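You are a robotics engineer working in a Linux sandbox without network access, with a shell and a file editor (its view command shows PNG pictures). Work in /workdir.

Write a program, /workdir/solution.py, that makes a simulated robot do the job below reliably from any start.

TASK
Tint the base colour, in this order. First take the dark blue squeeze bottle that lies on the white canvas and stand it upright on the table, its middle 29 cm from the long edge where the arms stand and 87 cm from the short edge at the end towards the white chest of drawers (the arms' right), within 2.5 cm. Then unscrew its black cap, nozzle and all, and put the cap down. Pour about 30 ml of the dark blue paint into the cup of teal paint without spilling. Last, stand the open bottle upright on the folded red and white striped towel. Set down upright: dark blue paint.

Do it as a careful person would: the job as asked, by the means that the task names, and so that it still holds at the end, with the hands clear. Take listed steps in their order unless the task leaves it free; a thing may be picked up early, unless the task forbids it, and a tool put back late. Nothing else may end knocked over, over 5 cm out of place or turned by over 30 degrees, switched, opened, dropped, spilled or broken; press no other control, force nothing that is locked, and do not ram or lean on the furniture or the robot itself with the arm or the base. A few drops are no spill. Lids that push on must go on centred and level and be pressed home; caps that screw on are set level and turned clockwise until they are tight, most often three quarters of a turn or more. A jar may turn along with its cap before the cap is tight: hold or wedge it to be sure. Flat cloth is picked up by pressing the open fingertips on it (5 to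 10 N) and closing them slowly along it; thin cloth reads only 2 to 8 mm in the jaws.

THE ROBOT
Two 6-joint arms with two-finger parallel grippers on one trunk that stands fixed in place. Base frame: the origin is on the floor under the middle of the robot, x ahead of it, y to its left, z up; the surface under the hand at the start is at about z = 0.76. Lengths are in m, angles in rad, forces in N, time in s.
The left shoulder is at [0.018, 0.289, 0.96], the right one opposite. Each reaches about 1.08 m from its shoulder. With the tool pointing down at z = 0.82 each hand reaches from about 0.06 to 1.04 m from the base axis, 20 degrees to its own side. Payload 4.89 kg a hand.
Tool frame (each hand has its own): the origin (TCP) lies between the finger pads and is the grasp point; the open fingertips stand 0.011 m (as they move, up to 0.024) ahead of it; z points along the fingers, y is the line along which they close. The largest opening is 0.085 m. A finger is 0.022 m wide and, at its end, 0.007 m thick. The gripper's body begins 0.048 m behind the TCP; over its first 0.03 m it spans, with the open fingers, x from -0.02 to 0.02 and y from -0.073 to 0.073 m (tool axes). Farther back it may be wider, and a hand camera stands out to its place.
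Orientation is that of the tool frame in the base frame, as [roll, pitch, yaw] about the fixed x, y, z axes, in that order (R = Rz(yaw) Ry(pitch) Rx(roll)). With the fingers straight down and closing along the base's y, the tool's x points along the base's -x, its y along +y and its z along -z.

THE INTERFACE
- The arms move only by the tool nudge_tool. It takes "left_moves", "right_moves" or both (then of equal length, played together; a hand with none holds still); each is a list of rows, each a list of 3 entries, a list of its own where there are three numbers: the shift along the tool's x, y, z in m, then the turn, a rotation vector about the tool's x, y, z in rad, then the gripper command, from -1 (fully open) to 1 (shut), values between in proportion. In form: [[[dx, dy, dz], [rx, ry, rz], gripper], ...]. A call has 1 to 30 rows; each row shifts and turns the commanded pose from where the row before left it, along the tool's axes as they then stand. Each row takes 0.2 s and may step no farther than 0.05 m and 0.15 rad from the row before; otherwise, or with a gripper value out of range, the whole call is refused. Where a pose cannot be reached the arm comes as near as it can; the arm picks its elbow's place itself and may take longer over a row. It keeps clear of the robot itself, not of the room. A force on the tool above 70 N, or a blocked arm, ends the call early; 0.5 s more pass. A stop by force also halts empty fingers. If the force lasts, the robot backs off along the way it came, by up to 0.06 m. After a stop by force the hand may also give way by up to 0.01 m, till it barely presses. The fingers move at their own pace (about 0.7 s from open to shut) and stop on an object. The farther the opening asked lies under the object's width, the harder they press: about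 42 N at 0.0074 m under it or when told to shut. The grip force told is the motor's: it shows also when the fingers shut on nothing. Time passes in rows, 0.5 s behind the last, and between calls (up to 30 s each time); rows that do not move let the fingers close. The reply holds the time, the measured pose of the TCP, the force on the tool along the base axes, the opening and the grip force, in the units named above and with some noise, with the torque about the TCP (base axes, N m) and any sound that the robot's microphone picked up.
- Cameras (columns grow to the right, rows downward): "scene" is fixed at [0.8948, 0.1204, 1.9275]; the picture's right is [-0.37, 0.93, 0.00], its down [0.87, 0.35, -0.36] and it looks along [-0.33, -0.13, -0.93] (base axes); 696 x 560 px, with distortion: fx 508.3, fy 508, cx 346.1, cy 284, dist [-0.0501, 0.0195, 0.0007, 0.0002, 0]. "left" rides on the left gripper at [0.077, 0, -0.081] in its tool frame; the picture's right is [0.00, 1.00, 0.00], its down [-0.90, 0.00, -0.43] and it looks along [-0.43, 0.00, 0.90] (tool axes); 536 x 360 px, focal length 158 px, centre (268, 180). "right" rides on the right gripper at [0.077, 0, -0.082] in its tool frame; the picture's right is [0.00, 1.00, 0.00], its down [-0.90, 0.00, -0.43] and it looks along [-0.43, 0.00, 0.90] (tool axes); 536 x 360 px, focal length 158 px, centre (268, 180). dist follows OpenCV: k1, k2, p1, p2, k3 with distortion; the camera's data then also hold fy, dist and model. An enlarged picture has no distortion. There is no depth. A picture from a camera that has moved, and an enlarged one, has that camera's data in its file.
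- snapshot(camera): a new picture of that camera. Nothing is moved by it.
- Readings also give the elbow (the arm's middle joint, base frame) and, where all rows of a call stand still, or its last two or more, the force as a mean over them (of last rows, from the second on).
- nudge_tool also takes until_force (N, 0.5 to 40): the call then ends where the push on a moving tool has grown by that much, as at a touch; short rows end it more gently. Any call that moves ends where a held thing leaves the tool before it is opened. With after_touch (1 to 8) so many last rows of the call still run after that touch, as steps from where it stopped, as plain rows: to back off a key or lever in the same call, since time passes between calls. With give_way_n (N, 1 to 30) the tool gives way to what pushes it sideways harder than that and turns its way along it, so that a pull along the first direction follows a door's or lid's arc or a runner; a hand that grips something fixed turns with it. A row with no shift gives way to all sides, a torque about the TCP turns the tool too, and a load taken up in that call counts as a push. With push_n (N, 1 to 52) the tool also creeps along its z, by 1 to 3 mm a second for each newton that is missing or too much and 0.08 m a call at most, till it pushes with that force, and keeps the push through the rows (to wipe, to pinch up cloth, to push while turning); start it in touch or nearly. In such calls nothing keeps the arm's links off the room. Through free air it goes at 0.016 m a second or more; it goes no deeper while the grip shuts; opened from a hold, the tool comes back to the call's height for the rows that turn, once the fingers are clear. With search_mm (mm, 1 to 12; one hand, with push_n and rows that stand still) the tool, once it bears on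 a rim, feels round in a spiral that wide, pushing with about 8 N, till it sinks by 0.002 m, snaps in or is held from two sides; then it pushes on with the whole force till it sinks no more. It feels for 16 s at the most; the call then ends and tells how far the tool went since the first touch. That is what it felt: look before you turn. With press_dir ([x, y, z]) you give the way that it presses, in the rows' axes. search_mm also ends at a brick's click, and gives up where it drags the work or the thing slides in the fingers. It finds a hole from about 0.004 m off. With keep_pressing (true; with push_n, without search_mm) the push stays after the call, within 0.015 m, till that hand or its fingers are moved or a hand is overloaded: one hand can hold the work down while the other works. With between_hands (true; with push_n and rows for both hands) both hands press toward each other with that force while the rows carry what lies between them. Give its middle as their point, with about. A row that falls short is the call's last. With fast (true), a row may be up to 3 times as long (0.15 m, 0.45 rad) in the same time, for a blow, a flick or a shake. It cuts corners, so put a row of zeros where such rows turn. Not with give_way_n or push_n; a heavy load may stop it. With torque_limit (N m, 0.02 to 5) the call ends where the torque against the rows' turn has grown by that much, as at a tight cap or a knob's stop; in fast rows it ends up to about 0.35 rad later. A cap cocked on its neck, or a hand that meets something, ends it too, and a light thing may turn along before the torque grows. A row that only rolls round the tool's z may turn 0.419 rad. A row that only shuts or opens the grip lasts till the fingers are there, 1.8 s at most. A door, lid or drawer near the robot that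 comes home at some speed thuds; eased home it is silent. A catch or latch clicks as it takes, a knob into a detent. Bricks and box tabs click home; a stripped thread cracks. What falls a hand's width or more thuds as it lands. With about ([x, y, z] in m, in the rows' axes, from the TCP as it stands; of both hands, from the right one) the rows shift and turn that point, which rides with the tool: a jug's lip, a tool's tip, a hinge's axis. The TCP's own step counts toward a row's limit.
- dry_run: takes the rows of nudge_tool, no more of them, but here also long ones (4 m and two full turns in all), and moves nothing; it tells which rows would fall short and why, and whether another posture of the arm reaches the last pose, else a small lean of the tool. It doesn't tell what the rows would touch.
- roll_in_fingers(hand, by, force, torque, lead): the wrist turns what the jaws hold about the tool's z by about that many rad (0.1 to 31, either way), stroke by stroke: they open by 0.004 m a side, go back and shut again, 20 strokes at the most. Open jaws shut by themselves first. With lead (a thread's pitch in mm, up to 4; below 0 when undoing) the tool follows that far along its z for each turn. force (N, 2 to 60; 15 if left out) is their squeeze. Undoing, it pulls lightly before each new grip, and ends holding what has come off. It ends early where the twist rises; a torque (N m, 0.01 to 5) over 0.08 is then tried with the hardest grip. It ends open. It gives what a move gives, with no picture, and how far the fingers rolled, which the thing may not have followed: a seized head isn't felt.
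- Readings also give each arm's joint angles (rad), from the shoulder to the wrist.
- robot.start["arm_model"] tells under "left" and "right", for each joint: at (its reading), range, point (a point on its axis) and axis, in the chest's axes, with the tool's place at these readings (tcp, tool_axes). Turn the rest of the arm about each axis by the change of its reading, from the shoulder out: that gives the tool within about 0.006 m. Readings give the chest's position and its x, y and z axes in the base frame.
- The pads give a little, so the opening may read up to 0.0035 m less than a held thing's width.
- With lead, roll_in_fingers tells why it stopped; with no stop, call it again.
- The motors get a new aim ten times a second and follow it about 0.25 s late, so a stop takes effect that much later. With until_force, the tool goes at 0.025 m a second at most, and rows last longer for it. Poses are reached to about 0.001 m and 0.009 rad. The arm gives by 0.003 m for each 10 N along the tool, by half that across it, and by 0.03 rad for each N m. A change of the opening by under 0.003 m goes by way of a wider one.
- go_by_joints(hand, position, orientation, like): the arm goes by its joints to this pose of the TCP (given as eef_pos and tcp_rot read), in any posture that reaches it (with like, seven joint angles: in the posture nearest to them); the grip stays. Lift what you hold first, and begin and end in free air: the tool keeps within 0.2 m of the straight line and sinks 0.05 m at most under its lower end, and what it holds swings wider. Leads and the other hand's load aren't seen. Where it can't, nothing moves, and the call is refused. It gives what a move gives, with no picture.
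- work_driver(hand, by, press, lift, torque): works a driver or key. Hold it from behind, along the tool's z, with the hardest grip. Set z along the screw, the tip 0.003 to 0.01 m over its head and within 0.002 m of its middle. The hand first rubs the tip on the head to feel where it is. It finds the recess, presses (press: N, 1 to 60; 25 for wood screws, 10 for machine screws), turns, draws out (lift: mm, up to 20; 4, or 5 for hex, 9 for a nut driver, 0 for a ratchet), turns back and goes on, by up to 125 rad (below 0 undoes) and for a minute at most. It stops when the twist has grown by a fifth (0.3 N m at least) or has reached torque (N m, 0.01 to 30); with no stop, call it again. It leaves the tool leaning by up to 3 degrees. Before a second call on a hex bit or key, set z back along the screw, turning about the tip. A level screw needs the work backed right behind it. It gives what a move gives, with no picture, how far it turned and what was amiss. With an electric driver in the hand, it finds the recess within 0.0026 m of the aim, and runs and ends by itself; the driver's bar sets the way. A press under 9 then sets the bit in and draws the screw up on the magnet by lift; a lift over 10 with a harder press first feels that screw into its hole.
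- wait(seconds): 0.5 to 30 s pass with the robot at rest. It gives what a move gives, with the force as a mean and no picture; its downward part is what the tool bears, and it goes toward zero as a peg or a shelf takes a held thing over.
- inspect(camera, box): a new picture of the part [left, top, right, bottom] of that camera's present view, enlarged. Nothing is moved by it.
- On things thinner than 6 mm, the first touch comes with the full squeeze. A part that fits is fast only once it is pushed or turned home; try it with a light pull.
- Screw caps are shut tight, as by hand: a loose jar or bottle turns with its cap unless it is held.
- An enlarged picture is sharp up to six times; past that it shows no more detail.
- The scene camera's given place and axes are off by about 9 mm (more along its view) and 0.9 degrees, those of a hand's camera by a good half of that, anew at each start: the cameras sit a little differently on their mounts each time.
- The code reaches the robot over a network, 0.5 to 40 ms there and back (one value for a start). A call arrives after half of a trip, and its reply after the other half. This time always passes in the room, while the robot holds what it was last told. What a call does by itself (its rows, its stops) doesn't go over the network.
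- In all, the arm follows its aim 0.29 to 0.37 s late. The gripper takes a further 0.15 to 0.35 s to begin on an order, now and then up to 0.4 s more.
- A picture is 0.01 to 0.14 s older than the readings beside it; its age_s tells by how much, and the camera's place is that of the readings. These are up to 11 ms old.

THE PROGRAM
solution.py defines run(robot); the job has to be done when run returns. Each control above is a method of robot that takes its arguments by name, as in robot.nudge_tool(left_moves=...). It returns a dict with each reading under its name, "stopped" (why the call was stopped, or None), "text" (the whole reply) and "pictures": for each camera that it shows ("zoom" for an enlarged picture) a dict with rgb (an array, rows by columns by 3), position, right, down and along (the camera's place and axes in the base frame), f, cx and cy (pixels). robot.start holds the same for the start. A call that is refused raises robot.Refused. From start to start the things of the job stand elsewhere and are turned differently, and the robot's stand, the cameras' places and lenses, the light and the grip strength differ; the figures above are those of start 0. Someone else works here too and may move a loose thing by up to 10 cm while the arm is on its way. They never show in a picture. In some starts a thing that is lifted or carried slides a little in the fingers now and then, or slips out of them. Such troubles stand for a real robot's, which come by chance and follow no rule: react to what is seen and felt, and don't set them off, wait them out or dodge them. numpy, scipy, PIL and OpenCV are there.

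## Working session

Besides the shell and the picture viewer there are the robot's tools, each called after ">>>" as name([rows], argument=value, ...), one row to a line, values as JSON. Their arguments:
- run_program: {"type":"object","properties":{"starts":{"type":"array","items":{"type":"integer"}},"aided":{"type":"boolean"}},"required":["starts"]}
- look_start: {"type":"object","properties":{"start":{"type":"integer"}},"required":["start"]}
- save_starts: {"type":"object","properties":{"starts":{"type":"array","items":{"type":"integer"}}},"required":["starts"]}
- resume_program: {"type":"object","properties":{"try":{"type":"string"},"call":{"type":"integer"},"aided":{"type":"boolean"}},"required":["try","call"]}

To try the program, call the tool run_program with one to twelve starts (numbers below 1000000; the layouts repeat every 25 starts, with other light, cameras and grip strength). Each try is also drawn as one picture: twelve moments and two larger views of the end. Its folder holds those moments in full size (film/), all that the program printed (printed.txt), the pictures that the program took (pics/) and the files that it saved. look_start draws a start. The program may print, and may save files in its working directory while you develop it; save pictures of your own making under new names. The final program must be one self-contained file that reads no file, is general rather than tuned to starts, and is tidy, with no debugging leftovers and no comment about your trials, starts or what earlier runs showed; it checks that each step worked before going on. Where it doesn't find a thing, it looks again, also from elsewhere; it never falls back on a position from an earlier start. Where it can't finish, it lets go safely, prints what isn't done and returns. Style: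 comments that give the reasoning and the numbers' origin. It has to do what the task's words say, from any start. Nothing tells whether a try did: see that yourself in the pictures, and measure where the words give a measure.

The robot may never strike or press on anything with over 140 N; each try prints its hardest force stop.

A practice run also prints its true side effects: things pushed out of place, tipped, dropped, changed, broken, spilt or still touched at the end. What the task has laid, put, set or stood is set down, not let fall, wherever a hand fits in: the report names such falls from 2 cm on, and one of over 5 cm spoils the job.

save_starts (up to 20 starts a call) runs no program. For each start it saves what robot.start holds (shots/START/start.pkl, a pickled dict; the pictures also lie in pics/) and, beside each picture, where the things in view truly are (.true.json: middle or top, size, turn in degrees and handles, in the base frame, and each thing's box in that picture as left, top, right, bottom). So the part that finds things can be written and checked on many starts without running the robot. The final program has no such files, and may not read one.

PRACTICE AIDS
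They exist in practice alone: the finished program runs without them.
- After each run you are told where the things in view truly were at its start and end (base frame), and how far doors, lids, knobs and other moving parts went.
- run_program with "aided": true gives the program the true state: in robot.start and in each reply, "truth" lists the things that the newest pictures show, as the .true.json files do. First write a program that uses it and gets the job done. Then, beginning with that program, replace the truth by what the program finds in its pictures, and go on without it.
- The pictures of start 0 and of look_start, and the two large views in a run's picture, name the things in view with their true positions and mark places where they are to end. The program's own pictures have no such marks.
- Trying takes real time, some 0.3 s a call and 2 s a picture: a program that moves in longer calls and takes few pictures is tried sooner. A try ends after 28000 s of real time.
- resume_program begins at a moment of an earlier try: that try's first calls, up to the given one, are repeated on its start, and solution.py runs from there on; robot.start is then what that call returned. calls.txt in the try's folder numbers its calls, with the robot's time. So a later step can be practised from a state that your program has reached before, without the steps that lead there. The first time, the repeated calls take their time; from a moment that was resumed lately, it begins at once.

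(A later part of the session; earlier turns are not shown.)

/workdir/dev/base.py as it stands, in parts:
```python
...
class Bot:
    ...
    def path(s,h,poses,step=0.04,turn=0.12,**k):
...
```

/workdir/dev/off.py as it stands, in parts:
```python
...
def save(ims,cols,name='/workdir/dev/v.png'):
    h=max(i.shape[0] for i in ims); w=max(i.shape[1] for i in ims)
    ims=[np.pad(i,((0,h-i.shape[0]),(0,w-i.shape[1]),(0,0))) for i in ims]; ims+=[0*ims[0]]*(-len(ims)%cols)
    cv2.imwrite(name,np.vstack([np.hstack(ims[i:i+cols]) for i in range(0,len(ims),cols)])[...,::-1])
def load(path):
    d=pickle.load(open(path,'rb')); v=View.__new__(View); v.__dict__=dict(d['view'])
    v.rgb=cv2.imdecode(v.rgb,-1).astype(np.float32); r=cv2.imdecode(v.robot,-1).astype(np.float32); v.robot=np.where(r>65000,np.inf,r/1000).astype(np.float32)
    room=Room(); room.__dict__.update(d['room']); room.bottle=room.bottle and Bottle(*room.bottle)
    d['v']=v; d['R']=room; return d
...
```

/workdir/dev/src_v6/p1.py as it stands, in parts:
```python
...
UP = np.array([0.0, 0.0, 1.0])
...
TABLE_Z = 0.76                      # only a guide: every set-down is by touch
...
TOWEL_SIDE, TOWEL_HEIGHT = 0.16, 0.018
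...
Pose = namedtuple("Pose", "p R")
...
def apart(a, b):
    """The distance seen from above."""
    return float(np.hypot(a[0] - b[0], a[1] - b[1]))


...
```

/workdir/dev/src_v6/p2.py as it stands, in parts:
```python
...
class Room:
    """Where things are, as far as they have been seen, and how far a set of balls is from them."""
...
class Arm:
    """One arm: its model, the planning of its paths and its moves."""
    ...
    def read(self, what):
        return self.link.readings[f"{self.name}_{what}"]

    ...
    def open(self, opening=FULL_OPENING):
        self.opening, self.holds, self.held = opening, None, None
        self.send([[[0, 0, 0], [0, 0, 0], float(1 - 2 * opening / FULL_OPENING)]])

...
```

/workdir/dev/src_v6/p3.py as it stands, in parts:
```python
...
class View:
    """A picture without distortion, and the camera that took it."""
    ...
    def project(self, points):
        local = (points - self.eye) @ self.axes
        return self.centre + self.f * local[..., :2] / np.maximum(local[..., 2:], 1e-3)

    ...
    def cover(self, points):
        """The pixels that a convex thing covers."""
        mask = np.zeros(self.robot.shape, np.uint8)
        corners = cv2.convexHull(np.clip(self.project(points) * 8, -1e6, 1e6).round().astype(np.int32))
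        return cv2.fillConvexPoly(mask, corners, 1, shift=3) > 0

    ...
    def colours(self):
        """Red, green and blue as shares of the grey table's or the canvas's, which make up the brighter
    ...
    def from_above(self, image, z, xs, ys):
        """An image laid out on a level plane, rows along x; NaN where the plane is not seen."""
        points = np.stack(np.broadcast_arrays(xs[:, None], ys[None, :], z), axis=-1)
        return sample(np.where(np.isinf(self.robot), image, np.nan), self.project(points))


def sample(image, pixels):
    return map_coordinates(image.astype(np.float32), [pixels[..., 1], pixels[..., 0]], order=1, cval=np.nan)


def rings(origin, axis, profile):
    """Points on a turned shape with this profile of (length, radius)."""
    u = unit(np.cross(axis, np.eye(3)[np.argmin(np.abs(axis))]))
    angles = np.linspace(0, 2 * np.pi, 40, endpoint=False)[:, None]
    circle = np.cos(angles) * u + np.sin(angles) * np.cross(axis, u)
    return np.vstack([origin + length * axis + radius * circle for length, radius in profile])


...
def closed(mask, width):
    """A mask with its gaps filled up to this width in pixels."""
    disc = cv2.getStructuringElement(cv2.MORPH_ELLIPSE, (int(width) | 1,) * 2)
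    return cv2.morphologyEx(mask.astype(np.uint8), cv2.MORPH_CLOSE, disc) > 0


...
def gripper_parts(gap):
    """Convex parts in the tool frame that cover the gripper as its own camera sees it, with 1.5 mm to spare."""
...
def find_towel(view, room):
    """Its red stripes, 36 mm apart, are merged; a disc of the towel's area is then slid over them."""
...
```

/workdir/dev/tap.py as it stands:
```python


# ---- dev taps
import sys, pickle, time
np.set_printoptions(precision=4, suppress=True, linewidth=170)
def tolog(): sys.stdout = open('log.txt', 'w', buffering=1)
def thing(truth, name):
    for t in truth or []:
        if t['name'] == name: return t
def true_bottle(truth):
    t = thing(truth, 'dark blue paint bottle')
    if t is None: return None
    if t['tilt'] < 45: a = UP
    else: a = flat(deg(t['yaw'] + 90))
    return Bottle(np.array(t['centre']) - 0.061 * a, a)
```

```bash
cd /workdir; python3 - <<'E'
from PIL import Image
import glob
fs=['runs/035_start609/pics/000_left.png']+sorted(glob.glob('runs/035_start609/pics/*_zoom.png'))
W,H=480,330
m=Image.new('RGB',(W*3,H*4))
for i,f in enumerate(fs[:12]):
    im=Image.open(f); print(f,im.size); im.thumbnail((W,H)); m.paste(im,((i%3)*W,(i//3)*H))
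m.save('dev/v.png')
E
cat dev/off.py | head -60
```

```text
runs/035_start609/pics/000_left.png (536, 360)
runs/035_start609/pics/003_zoom.png (536, 360)
runs/035_start609/pics/007_zoom.png (536, 360)
runs/035_start609/pics/009_zoom.png (536, 360)
runs/035_start609/pics/011_zoom.png (536, 360)
runs/035_start609/pics/012_zoom.png (536, 360)
runs/035_start609/pics/013_zoom.png (696, 562)
runs/035_start609/pics/016_zoom.png (536, 360)
runs/035_start609/pics/018_zoom.png (536, 360)
runs/035_start609/pics/020_zoom.png (536, 360)
runs/035_start609/pics/023_zoom.png (536, 360)
runs/035_start609/pics/026_zoom.png (536, 360)
import glob,sys,pickle,time
for p in('p1','p2','p3'): exec(open(f'/workdir/src/{p}.py').read())
exec(open('/workdir/dev/tap.py').read())
def pose_of(read,h): return Pose(np.array(read[h+'_eef_pos']),Rotation.from_euler('xyz',read[h+'_tcp_rot']).as_matrix())
def mkview(e,h,mount):
    v=View(e['pic']).remounted(mount); P=pose_of(e['read'],h)
    for part in gripper_parts(e['read'][h+'_finger_gap']): v.robot[v.cover(part@P.R.T+P.p)]=0
    return v
def draw(v,parts,col=(0,255,0),im=None,k=1):
    im=np.ascontiguousarray(v.rgb.clip(0,255).astype(np.uint8)) if im is None else im
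    for p in parts: cv2.polylines(im,[cv2.convexHull((v.project(p)*16).round().astype(np.int32))],True,col,1,cv2.LINE_AA,4)
    return im
def save(ims,cols,name='/workdir/dev/v.png'):
    h=max(i.shape[0] for i in ims); w=max(i.shape[1] for i in ims)
    ims=[np.pad(i,((0,h-i.shape[0]),(0,w-i.shape[1]),(0,0))) for i in ims]; ims+=[0*ims[0]]*(-len(ims)%cols)
    cv2.imwrite(name,np.vstack([np.hstack(ims[i:i+cols]) for i in range(0,len(ims),cols)])[...,::-1])
def load(path):
    d=pickle.load(open(path,'rb')); v=View.__new__(View); v.__dict__=dict(d['view'])
    v.rgb=cv2.imdecode(v.rgb,-1).astype(np.float32); r=cv2.imdecode(v.robot,-1).astype(np.float32); v.robot=np.where(r>65000,np.inf,r/1000).astype(np.float32)
    room=Room(); room.__dict__.update(d['room']); room.bottle=room.bottle and Bottle(*room.bottle)
    d['v']=v; d['R']=room; return d
def shaded(v):
    im=v.rgb.copy(); im[np.isfinite(v.robot)]=im[np.isfinite(v.robot)]*0.6+(60,0,60); return np.ascontiguousarray(im.clip(0,255).astype(np.uint8))
```

View /workdir/dev/v.png

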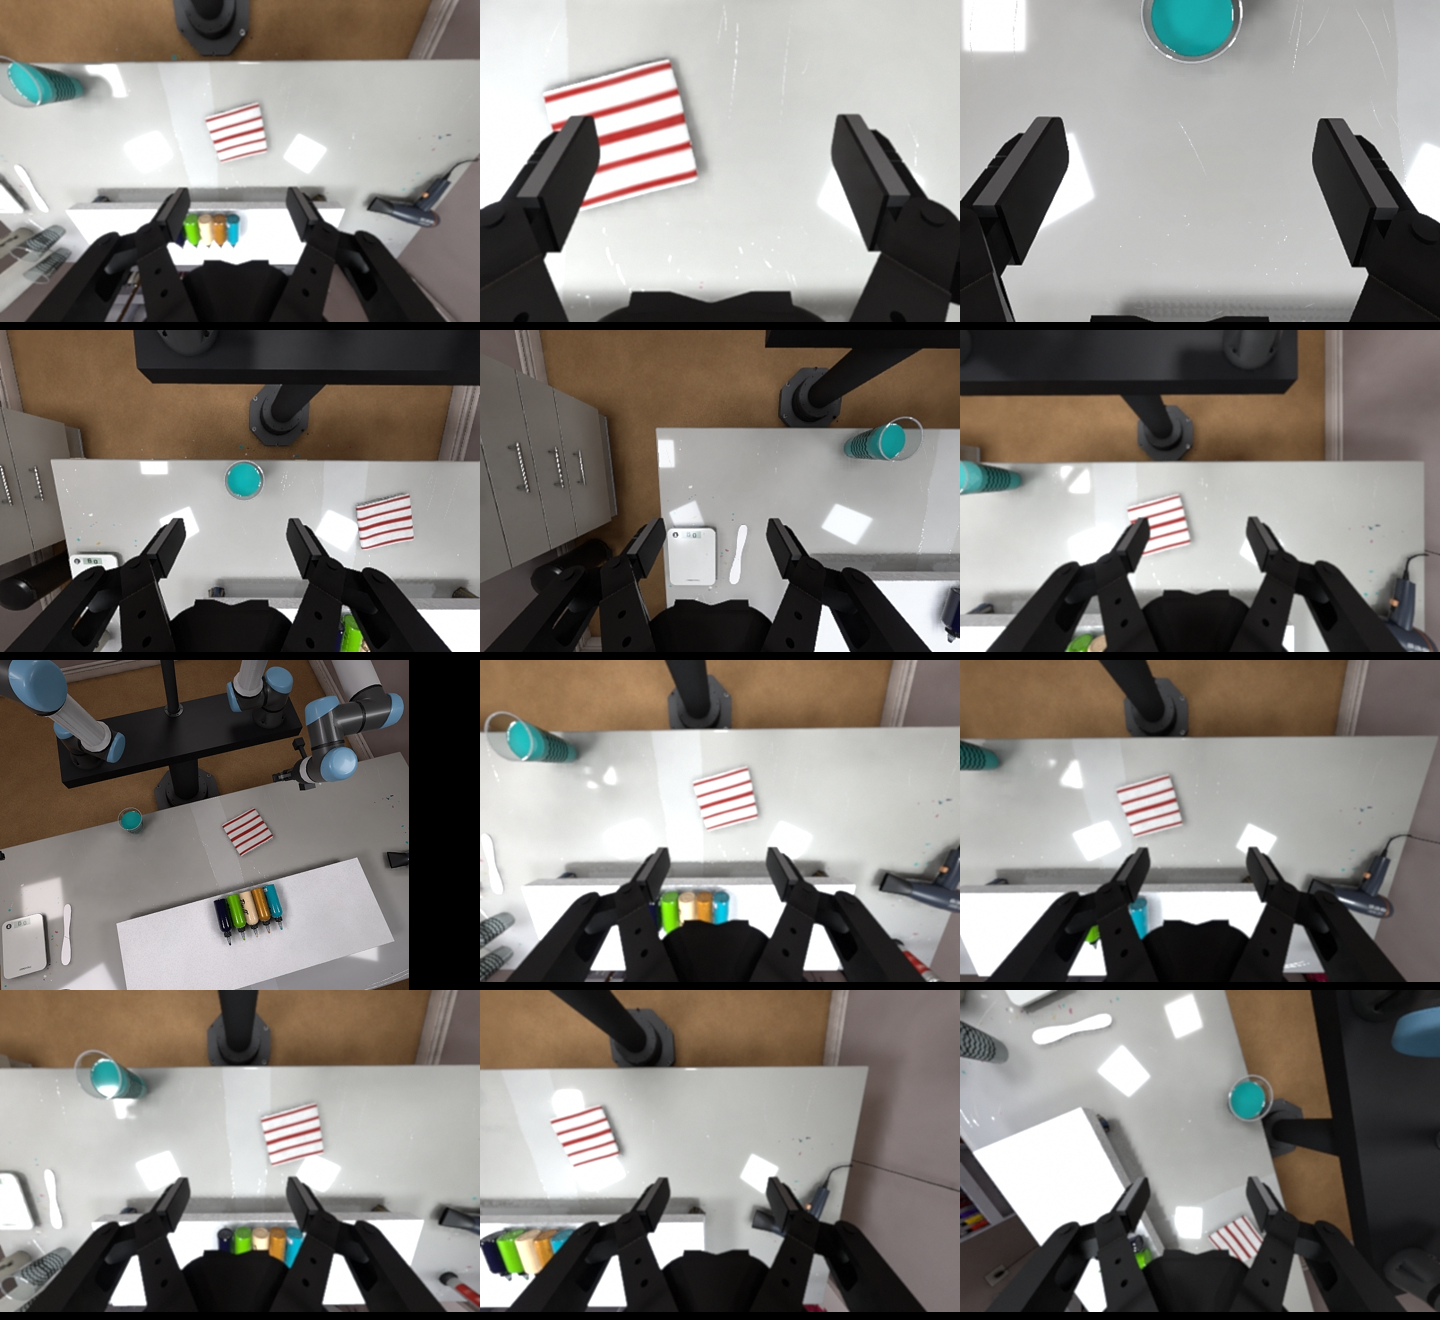

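```bash
cd /workdir; cat runs/035_start609/pics/016_zoom.json; echo; cat dev/tap.py | head -40; ls runs | wc -l; ls shots | wc -l; nproc; sed -n 275,358p src/p4.py
```

```text
{"position": [0.5452, 0.1412, 1.1795], "right": [0.0044, 1.0, -0.004], "down": [0.9781, -0.0035, 0.2084], "along": [0.2084, -0.0048, -0.9781], "f": 158.0, "cx": 268.0, "cy": 180.0, "age_s": 0.126}


# ---- dev taps
import sys, pickle, time
np.set_printoptions(precision=4, suppress=True, linewidth=170)
def tolog(): sys.stdout = open('log.txt', 'w', buffering=1)
def thing(truth, name):
    for t in truth or []:
        if t['name'] == name: return t
def true_bottle(truth):
    t = thing(truth, 'dark blue paint bottle')
    if t is None: return None
    if t['tilt'] < 45: a = UP
    else: a = flat(deg(t['yaw'] + 90))
    return Bottle(np.array(t['centre']) - 0.061 * a, a)
128
40
2
    def standing_plans(self, arm, feet):
        """If the bottle has swivelled in the fingers, the hand might touch the table before the bottle is
        plumb. It may then lean a little: it rights itself from up to 20 degrees."""
        for tilt in deg([0, 5, 10] if lean_of(arm.held) < LEAN - deg(3) else [0]):
            for foot in feet:
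                for heading in fanned(-arm.side * np.pi / 2, deg(15), 9):
                    pose = holding(arm.held, foot + RADIUS * np.sin(tilt) * UP, heading, tilt)
                    way = arm.route(shifted(pose, HOVER * UP))
                    yield arm.trace([pose, backed(pose, 0.07)], way, skip=("fingers",)).margin, way, pose

    def lying_plans(self, arm, taker):
        """Free patches on which to lay the bottle so that the taker can grasp it with the right lean."""
        for place in self.room.patches(self.room.mark - (0.06, 0, 0), 0.05):
            for heading in fanned(-taker.side * deg(40), deg(25), 2):
                middle = place + RADIUS * UP
                bottle = Bottle(middle - GRIP_AT * flat(heading), flat(heading))
                if self.room.clearance(bottle.balls() + (0, 0, 0.03, 0.015)) < TIGHT:
                    continue
                pose = holding(arm.held, middle, heading, np.pi / 2, GRIP_AT)
                way = arm.route(shifted(pose, 0.025 * UP))
                again = over_lying(bottle, LEAN, 0.0, 0.058)[0]
                rest = [pose] + [backed(again, self.STAND_OFF), again] * (taker is arm)
                yield arm.trace(rest, way, skip=("fingers",)).margin, way, pose

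    def put_aside(self, taker):
        """Stands or lays the bottle on a free patch of the table, as it is held, for a hand to take it anew."""
        arm = self.carrier
        if not arm.other.holds:
            self.park(arm.other)
        if arm.bottle.stands:
            self.set_down(arm, lambda: self.standing_plans(arm, self.room.patches(self.room.mark, 0.03)))
        else:
            self.set_down(arm, lambda: self.lying_plans(arm, taker))

    def in_hand(self, arm, to_pour=False):
        """Gets the bottle into this hand, from wherever it is, held so that it can be stood up. To pour,
        it must also be held near its middle, with room for a slide."""
        for _ in range(6):
            if arm.held:
                upright = arm.bottle.stands
                slid = -arm.held.foot @ arm.held.axis > GRIP_AT + 0.015
                if (upright and not to_pour) or (abs(lean_of(arm.held) - LEAN) < deg(10) and not slid):
                    return
            if self.carrier:
                self.put_aside(arm)
            self.park(arm.other)
            if not self.located:
                self.find_bottle(arm)
            self.refresh(arm.other)
            try:
                self.take(arm)
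            except OutOfReach:
                self.park(arm)
                self.take(arm.other)
        raise Trouble("the bottle cannot be taken as it should be held")

    def stands_at(self, place, within):
        """Whether the bottle stands free, this near to a place."""
        if self.carrier:
            return False
        if not self.located:
            self.find_bottle(self.right)
        return self.room.bottle.stands and apart(self.room.bottle.foot, place) < within

    # ---- the steps

    def stand_on_mark(self):
        arm, room = self.right, self.room
        for within in (0.007, 0.007, 0.011):        # the rest of the 25 mm is for the error of the edges
            if self.stands_at(room.mark, within):
                break
            self.in_hand(arm)
            self.set_down(arm, lambda: self.standing_plans(arm, [room.mark]))
        if not self.stands_at(room.mark, 0.015):
            raise Trouble("the bottle does not end on the mark")
        x, y, _ = room.bottle.foot
        print(f"The bottle stands at x {x:.3f}, y {y:.3f}: {x - room.long_edge:.3f} m from the long edge and "
              f"{y - room.short_edge:.3f} m from the short one.")

    def grip_cap(self, fallen=None):
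        """The left fingers come down round the cap and shut; tells whether they hold it. The cap is on the
        bottle in the right hand, or else where find_cap saw it; the fingers then close across its axis."""
        arm = self.left
        if fallen:
```

```bash
cd /workdir; cat > dev/w1.py <<'E'
import json
exec(open('/workdir/dev/off.py').read())
def pic(f):
    j=json.load(open(f[:-4]+'.json')); j['rgb']=cv2.imread(f)[...,::-1]; return j
room=Room(); room.long_edge=0.375; room.short_edge=-0.87
for f in sorted(glob.glob('/workdir/runs/035_start609/pics/*_zoom.png'))[2:]:
    v=View(pic(f)); r,g,b=v.colours()
    m=v.cover(rings(np.array([0.573,0.16,0.778]),UP,[(0,0.07)]))
    if not m.any(): continue
    s=((r-np.maximum(g,b))/r)[m]
    print(f[-12:],v.eye.round(2),'redness pct 50/75/90/99',np.percentile(s,[50,75,90,99]).round(2),'share>0.3',(s>0.3).mean().round(2),find_towel(v,room))
E
python3 dev/w1.py
```

```text
009_zoom.png [ 0.41 -0.3   1.19] redness pct 50/75/90/99 [0.05 0.24 0.4  0.6 ] share>0.3 0.2 [0.568  0.1483 0.76  ]
012_zoom.png [0.47 0.28 1.18] redness pct 50/75/90/99 [0.02 0.15 0.29 0.52] share>0.3 0.09 None
013_zoom.png [ 0.87 -0.12  1.89] redness pct 50/75/90/99 [0.07 0.36 0.63 0.74] share>0.3 0.29 [0.581 0.142 0.76 ]
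016_zoom.png [0.55 0.14 1.18] redness pct 50/75/90/99 [0.02 0.2  0.33 0.54] share>0.3 0.14 None
018_zoom.png [0.53 0.3  1.18] redness pct 50/75/90/99 [0.04 0.22 0.33 0.54] share>0.3 0.14 None
020_zoom.png [ 0.53 -0.    1.18] redness pct 50/75/90/99 [0.04 0.21 0.31 0.52] share>0.3 0.12 None
023_zoom.png [0.53 0.55 1.18] redness pct 50/75/90/99 [0.02 0.2  0.34 0.55] share>0.3 0.14 None
026_zoom.png [ 0.55 -0.28  1.18] redness pct 50/75/90/99 [0.03 0.15 0.24 0.41] share>0.3 0.07 None
```

>>> save_starts(starts=[1000,1001,1002,1003,1004,1005,1006,1007,1008,1009,1010,1011,1012,1013,1014,1015,1016,1017,1018,1019])

```text
shots/1000: start.pkl, pics/000_scene.true.json, pics/000_right.true.json, pics/000_left.true.json
shots/1001: start.pkl, pics/000_scene.true.json, pics/000_right.true.json, pics/000_left.true.json
shots/1002: start.pkl, pics/000_scene.true.json, pics/000_right.true.json, pics/000_left.true.json
shots/1003: start.pkl, pics/000_scene.true.json, pics/000_right.true.json, pics/000_left.true.json
shots/1004: start.pkl, pics/000_scene.true.json, pics/000_right.true.json, pics/000_left.true.json
shots/1005: start.pkl, pics/000_scene.true.json, pics/000_right.true.json, pics/000_left.true.json
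shots/1006: start.pkl, pics/000_scene.true.json, pics/000_right.true.json, pics/000_left.true.json
shots/1007: start.pkl, pics/000_scene.true.json, pics/000_right.true.json, pics/000_left.true.json
shots/1008: start.pkl, pics/000_scene.true.json, pics/000_right.true.json, pics/000_left.true.json
shots/1009: start.pkl, pics/000_scene.true.json, pics/000_right.true.json, pics/000_left.true.json
shots/1010: start.pkl, pics/000_scene.true.json, pics/000_right.true.json, pics/000_left.true.json
shots/1011: start.pkl, pics/000_scene.true.json, pics/000_right.true.json, pics/000_left.true.json
shots/1012: start.pkl, pics/000_scene.true.json, pics/000_right.true.json, pics/000_left.true.json
shots/1013: start.pkl, pics/000_scene.true.json, pics/000_right.true.json, pics/000_left.true.json
shots/1014: start.pkl, pics/000_scene.true.json, pics/000_right.true.json, pics/000_left.true.json
shots/1015: start.pkl, pics/000_scene.true.json, pics/000_right.true.json, pics/000_left.true.json
shots/1016: start.pkl, pics/000_scene.true.json, pics/000_right.true.json, pics/000_left.true.json
shots/1017: start.pkl, pics/000_scene.true.json, pics/000_right.true.json, pics/000_left.true.json
shots/1018: start.pkl, pics/000_scene.true.json, pics/000_right.true.json, pics/000_left.true.json
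shots/1019: start.pkl, pics/000_scene.true.json, pics/000_right.true.json, pics/000_left.true.json
```

View /workdir/runs/035_start611/film.png

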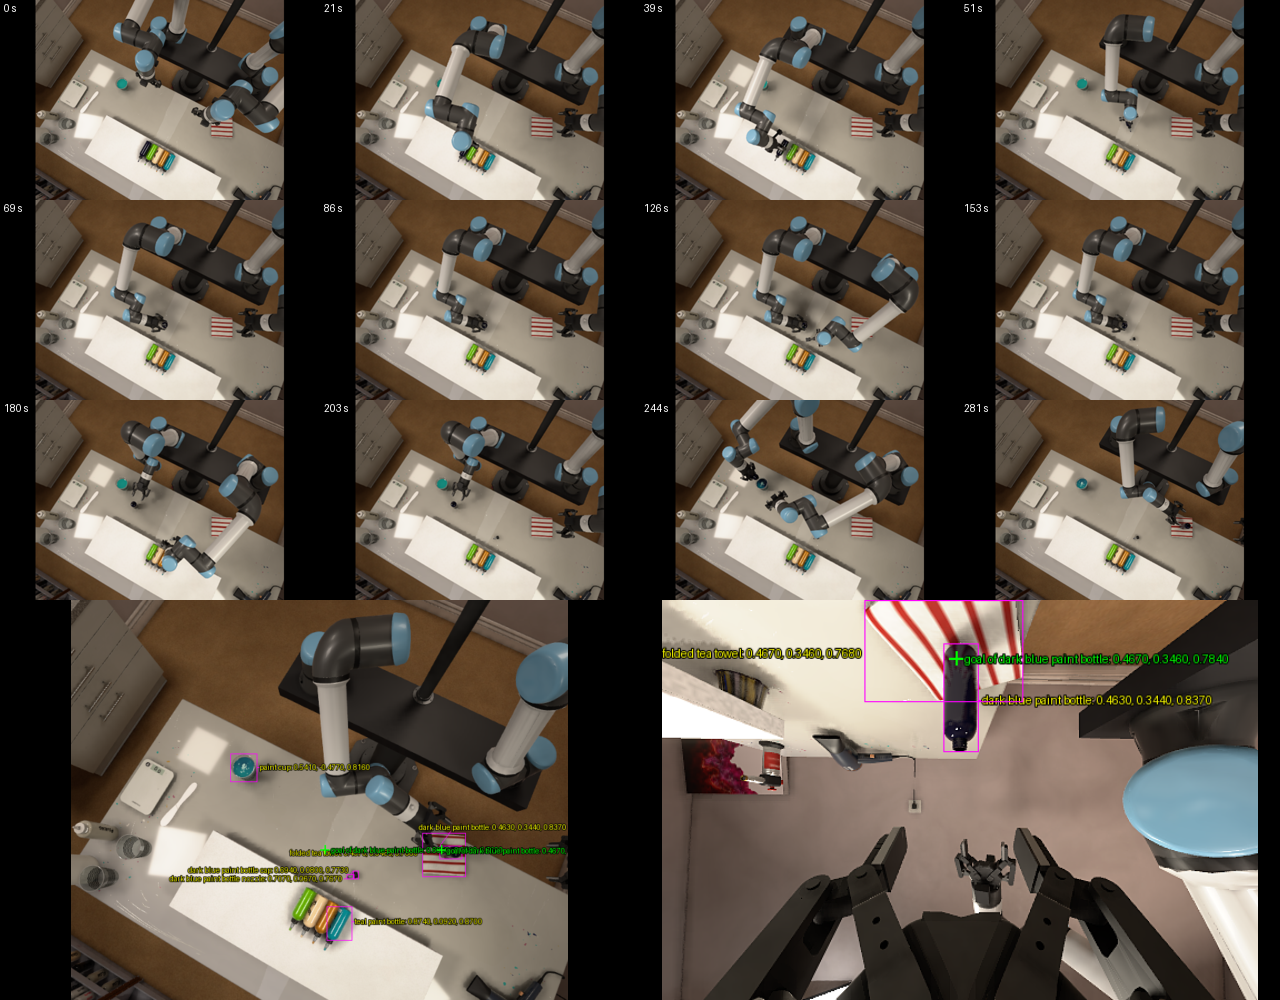

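```bash
cd /workdir; ls shots | tr '\n' ' '; ls shots/1000 shots/1000/pics; cat shots/1000/pics/000_left.true.json | head -c 900
```

```text
0 1 10 1000 1001 1002 1003 1004 1005 1006 1007 1008 1009 1010 1011 1012 1013 1014 1015 1016 1017 1018 1019 11 12 13 14 15 16 17 18 19 2 20 21 22 23 24 25 26 27 28 29 3 30 31 32 33 34 35 36 37 38 39 4 5 6 7 8 9 shots/1000:
pics
start.pkl

shots/1000/pics:
000_left.json
000_left.png
000_left.true.json
000_right.json
000_right.png
000_right.true.json
000_scene.json
000_scene.png
000_scene.true.json
{"time_s": 0.0, "things": [{"name": "dark blue paint bottle", "centre": [0.926, -0.04, 0.87], "size": [0.044, 0.043, 0.122], "yaw": -92.0, "tilt": 90, "foot_top_z": [0.848, 0.892], "box": [180, 268, 193, 284]}, {"name": "table middle", "top": [0.755, 0.05, 0.76], "size": [0.84, 0.14], "yaw": -90.0}, {"name": "paint cup", "centre": [0.553, -0.346, 0.816], "size": [0.09, 0.09, 0.112], "yaw": -87.0, "tilt": 0, "foot_top_z": [0.76, 0.872], "box": [0, 141, 81, 182]}, {"name": "folded tea towel", "centre": [0.65, 0.181, 0.768], "size": [0.158, 0.164, 0.017], "yaw": -136.0, "tilt": 0, "foot_top_z": [0.759, 0.777], "box": [216, 147, 285, 210]}]}
```

>>> save_starts(starts=[1020,1021,1022,1023,1024,1025,1026,1027,1028,1029,1030,1031,1032,1033,1034,1035,1036,1037,1038,1039])

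```text
shots/1020: start.pkl, pics/000_scene.true.json, pics/000_right.true.json, pics/000_left.true.json
shots/1021: start.pkl, pics/000_scene.true.json, pics/000_right.true.json, pics/000_left.true.json
shots/1022: start.pkl, pics/000_scene.true.json, pics/000_right.true.json, pics/000_left.true.json
shots/1023: start.pkl, pics/000_scene.true.json, pics/000_right.true.json, pics/000_left.true.json
shots/1024: start.pkl, pics/000_scene.true.json, pics/000_right.true.json, pics/000_left.true.json
shots/1025: start.pkl, pics/000_scene.true.json, pics/000_right.true.json, pics/000_left.true.json
shots/1026: start.pkl, pics/000_scene.true.json, pics/000_right.true.json, pics/000_left.true.json
shots/1027: start.pkl, pics/000_scene.true.json, pics/000_right.true.json, pics/000_left.true.json
shots/1028: start.pkl, pics/000_scene.true.json, pics/000_right.true.json, pics/000_left.true.json
shots/1029: start.pkl, pics/000_scene.true.json, pics/000_right.true.json, pics/000_left.true.json
shots/1030: start.pkl, pics/000_scene.true.json, pics/000_right.true.json, pics/000_left.true.json
shots/1031: start.pkl, pics/000_scene.true.json, pics/000_right.true.json, pics/000_left.true.json
shots/1032: start.pkl, pics/000_scene.true.json, pics/000_right.true.json, pics/000_left.true.json
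shots/1033: start.pkl, pics/000_scene.true.json, pics/000_right.true.json, pics/000_left.true.json
shots/1034: start.pkl, pics/000_scene.true.json, pics/000_right.true.json, pics/000_left.true.json
shots/1035: start.pkl, pics/000_scene.true.json, pics/000_right.true.json, pics/000_left.true.json
shots/1036: start.pkl, pics/000_scene.true.json, pics/000_right.true.json, pics/000_left.true.json
shots/1037: start.pkl, pics/000_scene.true.json, pics/000_right.true.json, pics/000_left.true.json
shots/1038: start.pkl, pics/000_scene.true.json, pics/000_right.true.json, pics/000_left.true.json
shots/1039: start.pkl, pics/000_scene.true.json, pics/000_right.true.json, pics/000_left.true.json
```

>>> save_starts(starts=[1040,1041,1042,1043,1044,1045,1046,1047,1048,1049,1050,1051,1052,1053,1054,1055,1056,1057,1058,1059])

```text
shots/1040: start.pkl, pics/000_scene.true.json, pics/000_right.true.json, pics/000_left.true.json
shots/1041: start.pkl, pics/000_scene.true.json, pics/000_right.true.json, pics/000_left.true.json
shots/1042: start.pkl, pics/000_scene.true.json, pics/000_right.true.json, pics/000_left.true.json
shots/1043: start.pkl, pics/000_scene.true.json, pics/000_right.true.json, pics/000_left.true.json
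shots/1044: start.pkl, pics/000_scene.true.json, pics/000_right.true.json, pics/000_left.true.json
shots/1045: start.pkl, pics/000_scene.true.json, pics/000_right.true.json, pics/000_left.true.json
shots/1046: start.pkl, pics/000_scene.true.json, pics/000_right.true.json, pics/000_left.true.json
shots/1047: start.pkl, pics/000_scene.true.json, pics/000_right.true.json, pics/000_left.true.json
shots/1048: start.pkl, pics/000_scene.true.json, pics/000_right.true.json, pics/000_left.true.json
shots/1049: start.pkl, pics/000_scene.true.json, pics/000_right.true.json, pics/000_left.true.json
shots/1050: start.pkl, pics/000_scene.true.json, pics/000_right.true.json, pics/000_left.true.json
shots/1051: start.pkl, pics/000_scene.true.json, pics/000_right.true.json, pics/000_left.true.json
shots/1052: start.pkl, pics/000_scene.true.json, pics/000_right.true.json, pics/000_left.true.json
shots/1053: start.pkl, pics/000_scene.true.json, pics/000_right.true.json, pics/000_left.true.json
shots/1054: start.pkl, pics/000_scene.true.json, pics/000_right.true.json, pics/000_left.true.json
shots/1055: start.pkl, pics/000_scene.true.json, pics/000_right.true.json, pics/000_left.true.json
shots/1056: start.pkl, pics/000_scene.true.json, pics/000_right.true.json, pics/000_left.true.json
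shots/1057: start.pkl, pics/000_scene.true.json, pics/000_right.true.json, pics/000_left.true.json
shots/1058: start.pkl, pics/000_scene.true.json, pics/000_right.true.json, pics/000_left.true.json
shots/1059: start.pkl, pics/000_scene.true.json, pics/000_right.true.json, pics/000_left.true.json
```

>>> save_starts(starts=[1060,1061,1062,1063,1064,1065,1066,1067,1068,1069,1070,1071,1072,1073,1074,1075,1076,1077,1078,609])

```text
shots/1060: start.pkl, pics/000_scene.true.json, pics/000_right.true.json, pics/000_left.true.json
shots/1061: start.pkl, pics/000_scene.true.json, pics/000_right.true.json, pics/000_left.true.json
shots/1062: start.pkl, pics/000_scene.true.json, pics/000_right.true.json, pics/000_left.true.json
shots/1063: start.pkl, pics/000_scene.true.json, pics/000_right.true.json, pics/000_left.true.json
shots/1064: start.pkl, pics/000_scene.true.json, pics/000_right.true.json, pics/000_left.true.json
shots/1065: start.pkl, pics/000_scene.true.json, pics/000_right.true.json, pics/000_left.true.json
shots/1066: start.pkl, pics/000_scene.true.json, pics/000_right.true.json, pics/000_left.true.json
shots/1067: start.pkl, pics/000_scene.true.json, pics/000_right.true.json, pics/000_left.true.json
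shots/1068: start.pkl, pics/000_scene.true.json, pics/000_right.true.json, pics/000_left.true.json
shots/1069: start.pkl, pics/000_scene.true.json, pics/000_right.true.json, pics/000_left.true.json
shots/1070: start.pkl, pics/000_scene.true.json, pics/000_right.true.json, pics/000_left.true.json
shots/1071: start.pkl, pics/000_scene.true.json, pics/000_right.true.json, pics/000_left.true.json
shots/1072: start.pkl, pics/000_scene.true.json, pics/000_right.true.json, pics/000_left.true.json
shots/1073: start.pkl, pics/000_scene.true.json, pics/000_right.true.json, pics/000_left.true.json
shots/1074: start.pkl, pics/000_scene.true.json, pics/000_right.true.json, pics/000_left.true.json
shots/1075: start.pkl, pics/000_scene.true.json, pics/000_right.true.json, pics/000_left.true.json
shots/1076: start.pkl, pics/000_scene.true.json, pics/000_right.true.json, pics/000_left.true.json
shots/1077: start.pkl, pics/000_scene.true.json, pics/000_right.true.json, pics/000_left.true.json
shots/1078: start.pkl, pics/000_scene.true.json, pics/000_right.true.json, pics/000_left.true.json
shots/609: start.pkl, pics/000_scene.true.json, pics/000_right.true.json, pics/000_left.true.json
```

```bash
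cd /workdir; cat > dev/w2.py <<'E'
import json,os
exec(open('/workdir/dev/off.py').read())
rows=[]
def stats(f):
    im=cv2.imread(f)[...,::-1].astype(np.float32)
    top=im[60:190].reshape(-1,3); d=top.min(axis=1); tab=np.median(top[d>=np.median(d)],axis=0)
    g=im.mean(axis=2)
    # sharpness: steepest step across the fingers' outline, as a share of the whole step
    gx=np.abs(np.diff(g[205:235,150:390],axis=1)); rng=cv2.dilate(g,np.ones((1,11)))-cv2.erode(g,np.ones((1,11)))
    k=gx.argmax(axis=1); sharp=np.median(gx.max(axis=1)/rng[205:235,150:390][np.arange(30),k])
    noise=1.48*np.median(np.abs(g-cv2.GaussianBlur(g,(0,0),2))[90:190,200:340])
    return tab.mean(),tab[0]/tab[2],sharp,noise
done={}
for d in sorted(glob.glob('/workdir/runs/0[23]*_start*'))+sorted(glob.glob('/workdir/shots/*')):
    if not os.path.exists(d+'/pics/000_left.png'): continue
    n=int(d.split('start')[-1].split('/')[-1].split('_')[0])
    if n in done: continue
    done[n]=('run' if 'runs' in d else 'shot',stats(d+'/pics/000_left.png'),stats(d+'/pics/000_right.png'))
pickle.dump(done,open('/workdir/dev/cams.pkl','wb'))
for kind in('run','shot'):
  for c,name in((1,'left'),(2,'right')):
    A=np.array([v[c] for v in done.values() if v[0]==kind]); print(kind,name,len(A)); print(np.percentile(A,[0,5,50,95,100],axis=0).T.round(2))
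print(609,np.round(done[609][1:],2))
for c,name in((1,'left'),(2,'right')):
  for j,w in enumerate(('bright','cast','sharp','noise')):
    o=sorted(done,key=lambda n:done[n][c][j]); print(name,w,'low',[(n,done[n][0][0],round(float(done[n][c][j]),2)) for n in o[:4]],'high',[(n,done[n][0][0],round(float(done[n][c][j]),2)) for n in o[-4:]])
E
python3 dev/w2.py
```

```text
run left 81
[[133.33 152.33 181.   220.   246.33]
 [  0.91   0.98   1.07   1.19   1.22]
 [  0.33   0.36   0.58   0.89   1.  ]
 [  0.83   0.9    1.28   1.81   2.1 ]]
run right 81
[[143.   150.   176.   209.33 239.67]
 [  0.88   0.97   1.08   1.2    1.24]
 [  0.36   0.38   0.58   0.97   1.  ]
 [  0.74   0.79   0.91   1.21   1.28]]
shot left 107
[[140.33 154.43 183.67 210.27 229.  ]
 [  0.93   0.96   1.08   1.18   1.39]
 [  0.34   0.37   0.57   0.94   0.99]
 [  0.95   1.05   1.32   1.85   2.4 ]]
shot right 107
[[140.33 154.07 178.33 208.97 243.67]
 [  0.93   0.98   1.08   1.2    1.28]
 [  0.34   0.38   0.62   1.     1.  ]
 [  0.72   0.78   0.92   1.29   1.45]]
609 [[221.     1.     0.34   1.64]
 [163.     1.     0.64   0.74]]
left bright low [(603, 'r', 133.33), (1009, 's', 140.33), (304, 'r', 145.0), (1004, 's', 146.0)] high [(1006, 's', 229.0), (115, 'r', 230.33), (522, 'r', 238.67), (311, 'r', 246.33)]
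left cast low [(320, 'r', 0.91), (1030, 's', 0.93), (1045, 's', 0.93), (1013, 's', 0.94)] high [(5, 's', 1.2), (611, 'r', 1.22), (1012, 's', 1.28), (1, 's', 1.39)]
left sharp low [(14, 'r', 0.33), (21, 'r', 0.33), (609, 'r', 0.34), (122, 'r', 0.34)] high [(1020, 's', 0.97), (1076, 's', 0.99), (1001, 's', 0.99), (606, 'r', 1.0)]
left noise low [(439, 'r', 0.83), (611, 'r', 0.87), (122, 'r', 0.89), (314, 'r', 0.9)] high [(310, 'r', 2.1), (1016, 's', 2.16), (2, 's', 2.17), (1077, 's', 2.4)]
right bright low [(4, 's', 140.33), (300, 'r', 143.0), (1063, 's', 143.33), (122, 'r', 148.67)] high [(523, 'r', 213.67), (1012, 's', 215.33), (324, 'r', 239.67), (1002, 's', 243.67)]
right cast low [(442, 'r', 0.88), (1018, 's', 0.93), (316, 'r', 0.94), (306, 'r', 0.95)] high [(323, 'r', 1.24), (1009, 's', 1.24), (314, 'r', 1.24), (1075, 's', 1.28)]
right sharp low [(37, 's', 0.34), (1062, 's', 0.36), (1066, 's', 0.36), (1016, 's', 0.36)] high [(1059, 's', 1.0), (1065, 's', 1.0), (1078, 's', 1.0), (5, 's', 1.0)]
right noise low [(1034, 's', 0.72), (609, 'r', 0.74), (9, 's', 0.74), (34, 's', 0.75)] high [(1060, 's', 1.33), (1068, 's', 1.35), (1043, 's', 1.43), (1025, 's', 1.45)]
```

```bash
cd /workdir; cat > dev/w3.py <<'E'
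import json,os
exec(open('/workdir/dev/off.py').read())
def pic(f):
    j=json.load(open(f[:-4]+'.json')); j['rgb']=cv2.imread(f)[...,::-1]; return j
T={}
for n in range(25):
    T[n]={}
    for f in glob.glob(f'/workdir/shots/{n}/pics/*.true.json')+glob.glob(f'/workdir/shots/{1000+n}/pics/*.true.json'):
        for t in json.load(open(f))['things']: T[n][t['name']]=np.array(t.get('centre',t.get('top')))
def room_of(n):
    r=Room(); m=T[n%25]['table middle']; r.long_edge=m[0]-0.33; r.short_edge=m[1]-0.92; r.mark=np.array([m[0]-0.04,m[1]-0.05,TABLE_Z]); return r
def view_of(f,blur=0,gain=1,gap=0.085):
    j=pic(f)
    if blur or gain!=1:
        im=j['rgb'].astype(np.float32)
        if blur: im=cv2.GaussianBlur(im,(0,0),blur)
        j['rgb']=np.clip(im*gain,0,255)
    v=View(j); v.hand=j['rgb'].shape[1]==536
    if v.hand:
        C=np.array([[0,1,0],[-0.903,0,-0.43],[-0.43,0,0.903]]).T
        R=v.axes@C.T; p=v.eye-R@Arm.CAMERA; v.pose=Pose(p,R)
        for part in gripper_parts(gap): v.robot[v.cover(part@R.T+p)]=0
    return v
def old_towel(view, room):
    red, green, blue = view.colours()
    stripes = (red - np.maximum(green, blue) > 0.3 * red) & (green - blue < 0.15 * red) & (red > 0.3)
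    cell = 0.004
    xs, ys = room.long_edge + np.arange(-0.1, 0.55, cell), room.short_edge + np.arange(0.0, 1.8, cell)
    above = view.from_above(stripes, TABLE_Z + TOWEL_HEIGHT, xs, ys)
    return vote(closed(above > 0.5, 0.05 / cell),above,xs,ys,cell)
def vote(towel,above,xs,ys,cell):
    disc = cv2.getStructuringElement(cv2.MORPH_ELLIPSE, (int(1.1 * TOWEL_SIDE / cell) | 1,) * 2).astype(np.float32)
    votes = np.where(towel, 1.0, np.where(np.isnan(above), 0.0, -1.0))
    score = cv2.filter2D(votes, -1, disc / disc.sum(), borderType=cv2.BORDER_CONSTANT)
    i, j = np.nonzero(score > score.max() - 0.03)
    return score,xs,ys,np.array([xs[i].mean(), ys[j].mean(), TABLE_Z])
def new_towel(view, room, th=0.08):
    red, green, blue = view.colours()
    redness = np.maximum(red - np.maximum(green, blue) - np.abs(green - blue), 0) / (red + 0.2)
    cell = 0.004
    xs, ys = room.long_edge + np.arange(-0.1, 0.55, cell), room.short_edge + np.arange(0.0, 1.8, cell)
    above = view.from_above(redness, TABLE_Z + TOWEL_HEIGHT, xs, ys)
    stripes = cv2.morphologyEx(np.nan_to_num(above), cv2.MORPH_TOPHAT, np.ones((9, 9))) > th
    return vote(closed(stripes, 0.05 / cell),above,xs,ys,cell)
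if __name__=='__main__':
    files=[]
    for d in sorted(glob.glob('/workdir/runs/0[23][356]_start*')):
        n=int(d.split('start')[-1]); fs=sorted(glob.glob(d+'/pics/*_zoom.png'))
        files+=[(n,f) for f in fs[2:11]+fs[11::4]]
    files+=[(int(f.split('/')[3]),f) for f in glob.glob('/workdir/shots/*/pics/000_left.png')]
    print(len(files)); out=[]
    for n,f in files:
        room=room_of(n); tw=T[n%25]['folded tea towel']
        for k,(blur,gain) in enumerate(((0,1),(1.0,1.2),(1.0,0.7))):
            v=view_of(f,blur,gain)
            ring=np.vstack([rings(tw+(0,0,0.01),UP,[(0,r)]) for r in(0.03,0.055,0.075)])
            vis=np.nan_to_num(sample(np.isinf(v.robot),v.project(ring))).mean()*(((ring-v.eye)@v.axes[:,2]).min()>0.05)
            dist=np.linalg.norm(tw-v.eye); row=[n,f,k,v.hand,vis,dist,(v.eye[2]-tw[2])/dist]
            for fn in(old_towel,new_towel):
                s,xs,ys,p=fn(v,room); far=np.hypot(xs[:,None]-tw[0],ys[None]-tw[1])>0.2
                row+=[s.max(),apart(p,tw),s[far].max()]
            out.append(row)
    pickle.dump(out,open('/workdir/dev/tw.pkl','wb'))
E
time python3 dev/w3.py
cat > dev/w4.py <<'E'
import pickle,numpy as np
o=pickle.load(open('/workdir/dev/tw.pkl','rb'))
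for k in range(3):
  for hand in(True,False):
    A=np.array([r[4:] for r in o if r[2]==k and r[3]==hand]); good=(A[:,0]>0.95)&(A[:,2]>0.6)&((A[:,1]<0.62)|(not hand))
    for name,c in(('old',3),('new',6)):
        f=A[:,c]>0.3
        print(k,'hand' if hand else 'scene',name,'clear views',good.sum(),'found',(f&good).sum(),'score p0/5/50',np.percentile(A[good,c],[0,5,50]).round(2),'err/dist all found p50/95/max',np.percentile(A[f,c+1]/A[f,1],[50,95,100]).round(3),'false max',A[:,c+2].max().round(2))
for r in sorted([r for r in o if r[2]==0 and r[4]>0.95 and r[6]>0.6 and r[3] and r[5]<0.62],key=lambda r:r[10])[:6]: print(r[1],np.round(r[4:],2))
print()
for r in sorted([r for r in o if r[10]>0.3],key=lambda r:-r[11]/r[5])[:8]: print(r[1],r[2],np.round(r[4:],3))
print()
for r in sorted(o,key=lambda r:-r[12])[:5]: print(r[1],r[2],np.round(r[4:],3))
E
python3 dev/w4.py
```

```text
1021
0 hand old clear views 290 found 249 score p0/5/50 [0.   0.   0.58] err/dist all found p50/95/max [0.016 0.041 0.276] false max 0.0
0 hand new clear views 290 found 290 score p0/5/50 [0.35 0.55 0.69] err/dist all found p50/95/max [0.015 0.043 0.38 ] false max 0.15
0 scene old clear views 29 found 26 score p0/5/50 [0.   0.03 0.65] err/dist all found p50/95/max [0.011 0.022 0.027] false max 0.0
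0 scene new clear views 29 found 27 score p0/5/50 [0.05 0.39 0.74] err/dist all found p50/95/max [0.01  0.022 0.027] false max 0.0
1 hand old clear views 290 found 182 score p0/5/50 [0.   0.   0.48] err/dist all found p50/95/max [0.018 0.047 0.276] false max 0.0
1 hand new clear views 290 found 283 score p0/5/50 [0.   0.47 0.69] err/dist all found p50/95/max [0.016 0.041 0.383] false max 0.07
1 scene old clear views 29 found 26 score p0/5/50 [0.   0.01 0.63] err/dist all found p50/95/max [0.01  0.022 0.027] false max 0.0
1 scene new clear views 29 found 27 score p0/5/50 [0.07 0.4  0.76] err/dist all found p50/95/max [0.011 0.023 0.026] false max 0.0
2 hand old clear views 290 found 187 score p0/5/50 [0.   0.   0.49] err/dist all found p50/95/max [0.018 0.044 0.276] false max 0.0
2 hand new clear views 290 found 289 score p0/5/50 [0.   0.51 0.7 ] err/dist all found p50/95/max [0.015 0.043 0.38 ] false max 0.07
2 scene old clear views 29 found 26 score p0/5/50 [0.   0.01 0.62] err/dist all found p50/95/max [0.01  0.022 0.027] false max 0.0
2 scene new clear views 29 found 27 score p0/5/50 [0.07 0.4  0.76] err/dist all found p50/95/max [0.011 0.023 0.026] false max 0.0
/workdir/runs/035_start603/pics/218_zoom.png [1.   0.47 0.74 0.25 0.02 0.   0.35 0.01 0.  ]
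/workdir/runs/026_start310/pics/178_zoom.png [1.   0.46 0.75 0.28 0.01 0.   0.36 0.01 0.  ]
/workdir/runs/035_start600/pics/161_zoom.png [1.   0.46 0.74 0.18 0.01 0.   0.37 0.01 0.  ]
/workdir/runs/035_start610/pics/168_zoom.png [1.   0.46 0.75 0.24 0.01 0.   0.4  0.01 0.  ]
/workdir/runs/025_start207/pics/148_zoom.png [1.   0.46 0.75 0.19 0.02 0.   0.44 0.02 0.  ]
/workdir/runs/035_start608/pics/155_zoom.png [1.   0.46 0.75 0.4  0.01 0.   0.46 0.01 0.  ]

/workdir/runs/033_start439/pics/189_zoom.png 1 [0.    0.142 0.579 0.261 0.058 0.    0.319 0.054 0.   ]
/workdir/runs/033_start439/pics/189_zoom.png 0 [0.    0.142 0.579 0.261 0.058 0.    0.32  0.054 0.   ]
/workdir/runs/033_start439/pics/189_zoom.png 2 [0.    0.142 0.579 0.261 0.058 0.    0.32  0.054 0.   ]
/workdir/runs/035_start601/pics/167_zoom.png 2 [1.    0.194 0.377 0.261 0.073 0.    0.312 0.055 0.   ]
/workdir/runs/035_start601/pics/167_zoom.png 1 [1.    0.194 0.377 0.261 0.073 0.    0.315 0.052 0.   ]
/workdir/runs/026_start303/pics/159_zoom.png 0 [0.    0.138 0.588 0.338 0.038 0.    0.349 0.037 0.   ]
/workdir/runs/025_start204/pics/138_zoom.png 0 [0.    0.144 0.567 0.281 0.039 0.    0.313 0.037 0.   ]
/workdir/runs/025_start204/pics/138_zoom.png 2 [0.    0.144 0.567 0.281 0.04  0.    0.306 0.037 0.   ]

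/workdir/runs/025_start205/pics/074_zoom.png 0 [1.    0.485 0.094 0.    0.765 0.    0.154 0.637 0.154]
/workdir/shots/1016/pics/000_left.png 0 [1.    0.445 0.981 0.591 0.005 0.    0.734 0.006 0.076]
/workdir/shots/1016/pics/000_left.png 1 [1.    0.445 0.981 0.266 0.009 0.    0.748 0.006 0.072]
/workdir/shots/1016/pics/000_left.png 2 [1.    0.445 0.981 0.267 0.009 0.    0.748 0.006 0.072]
/workdir/shots/3/pics/000_left.png 0 [1.    0.479 0.996 0.57  0.004 0.    0.701 0.003 0.053]
real	3m43.227s
user	3m33.301s
sys	0m6.128s
```

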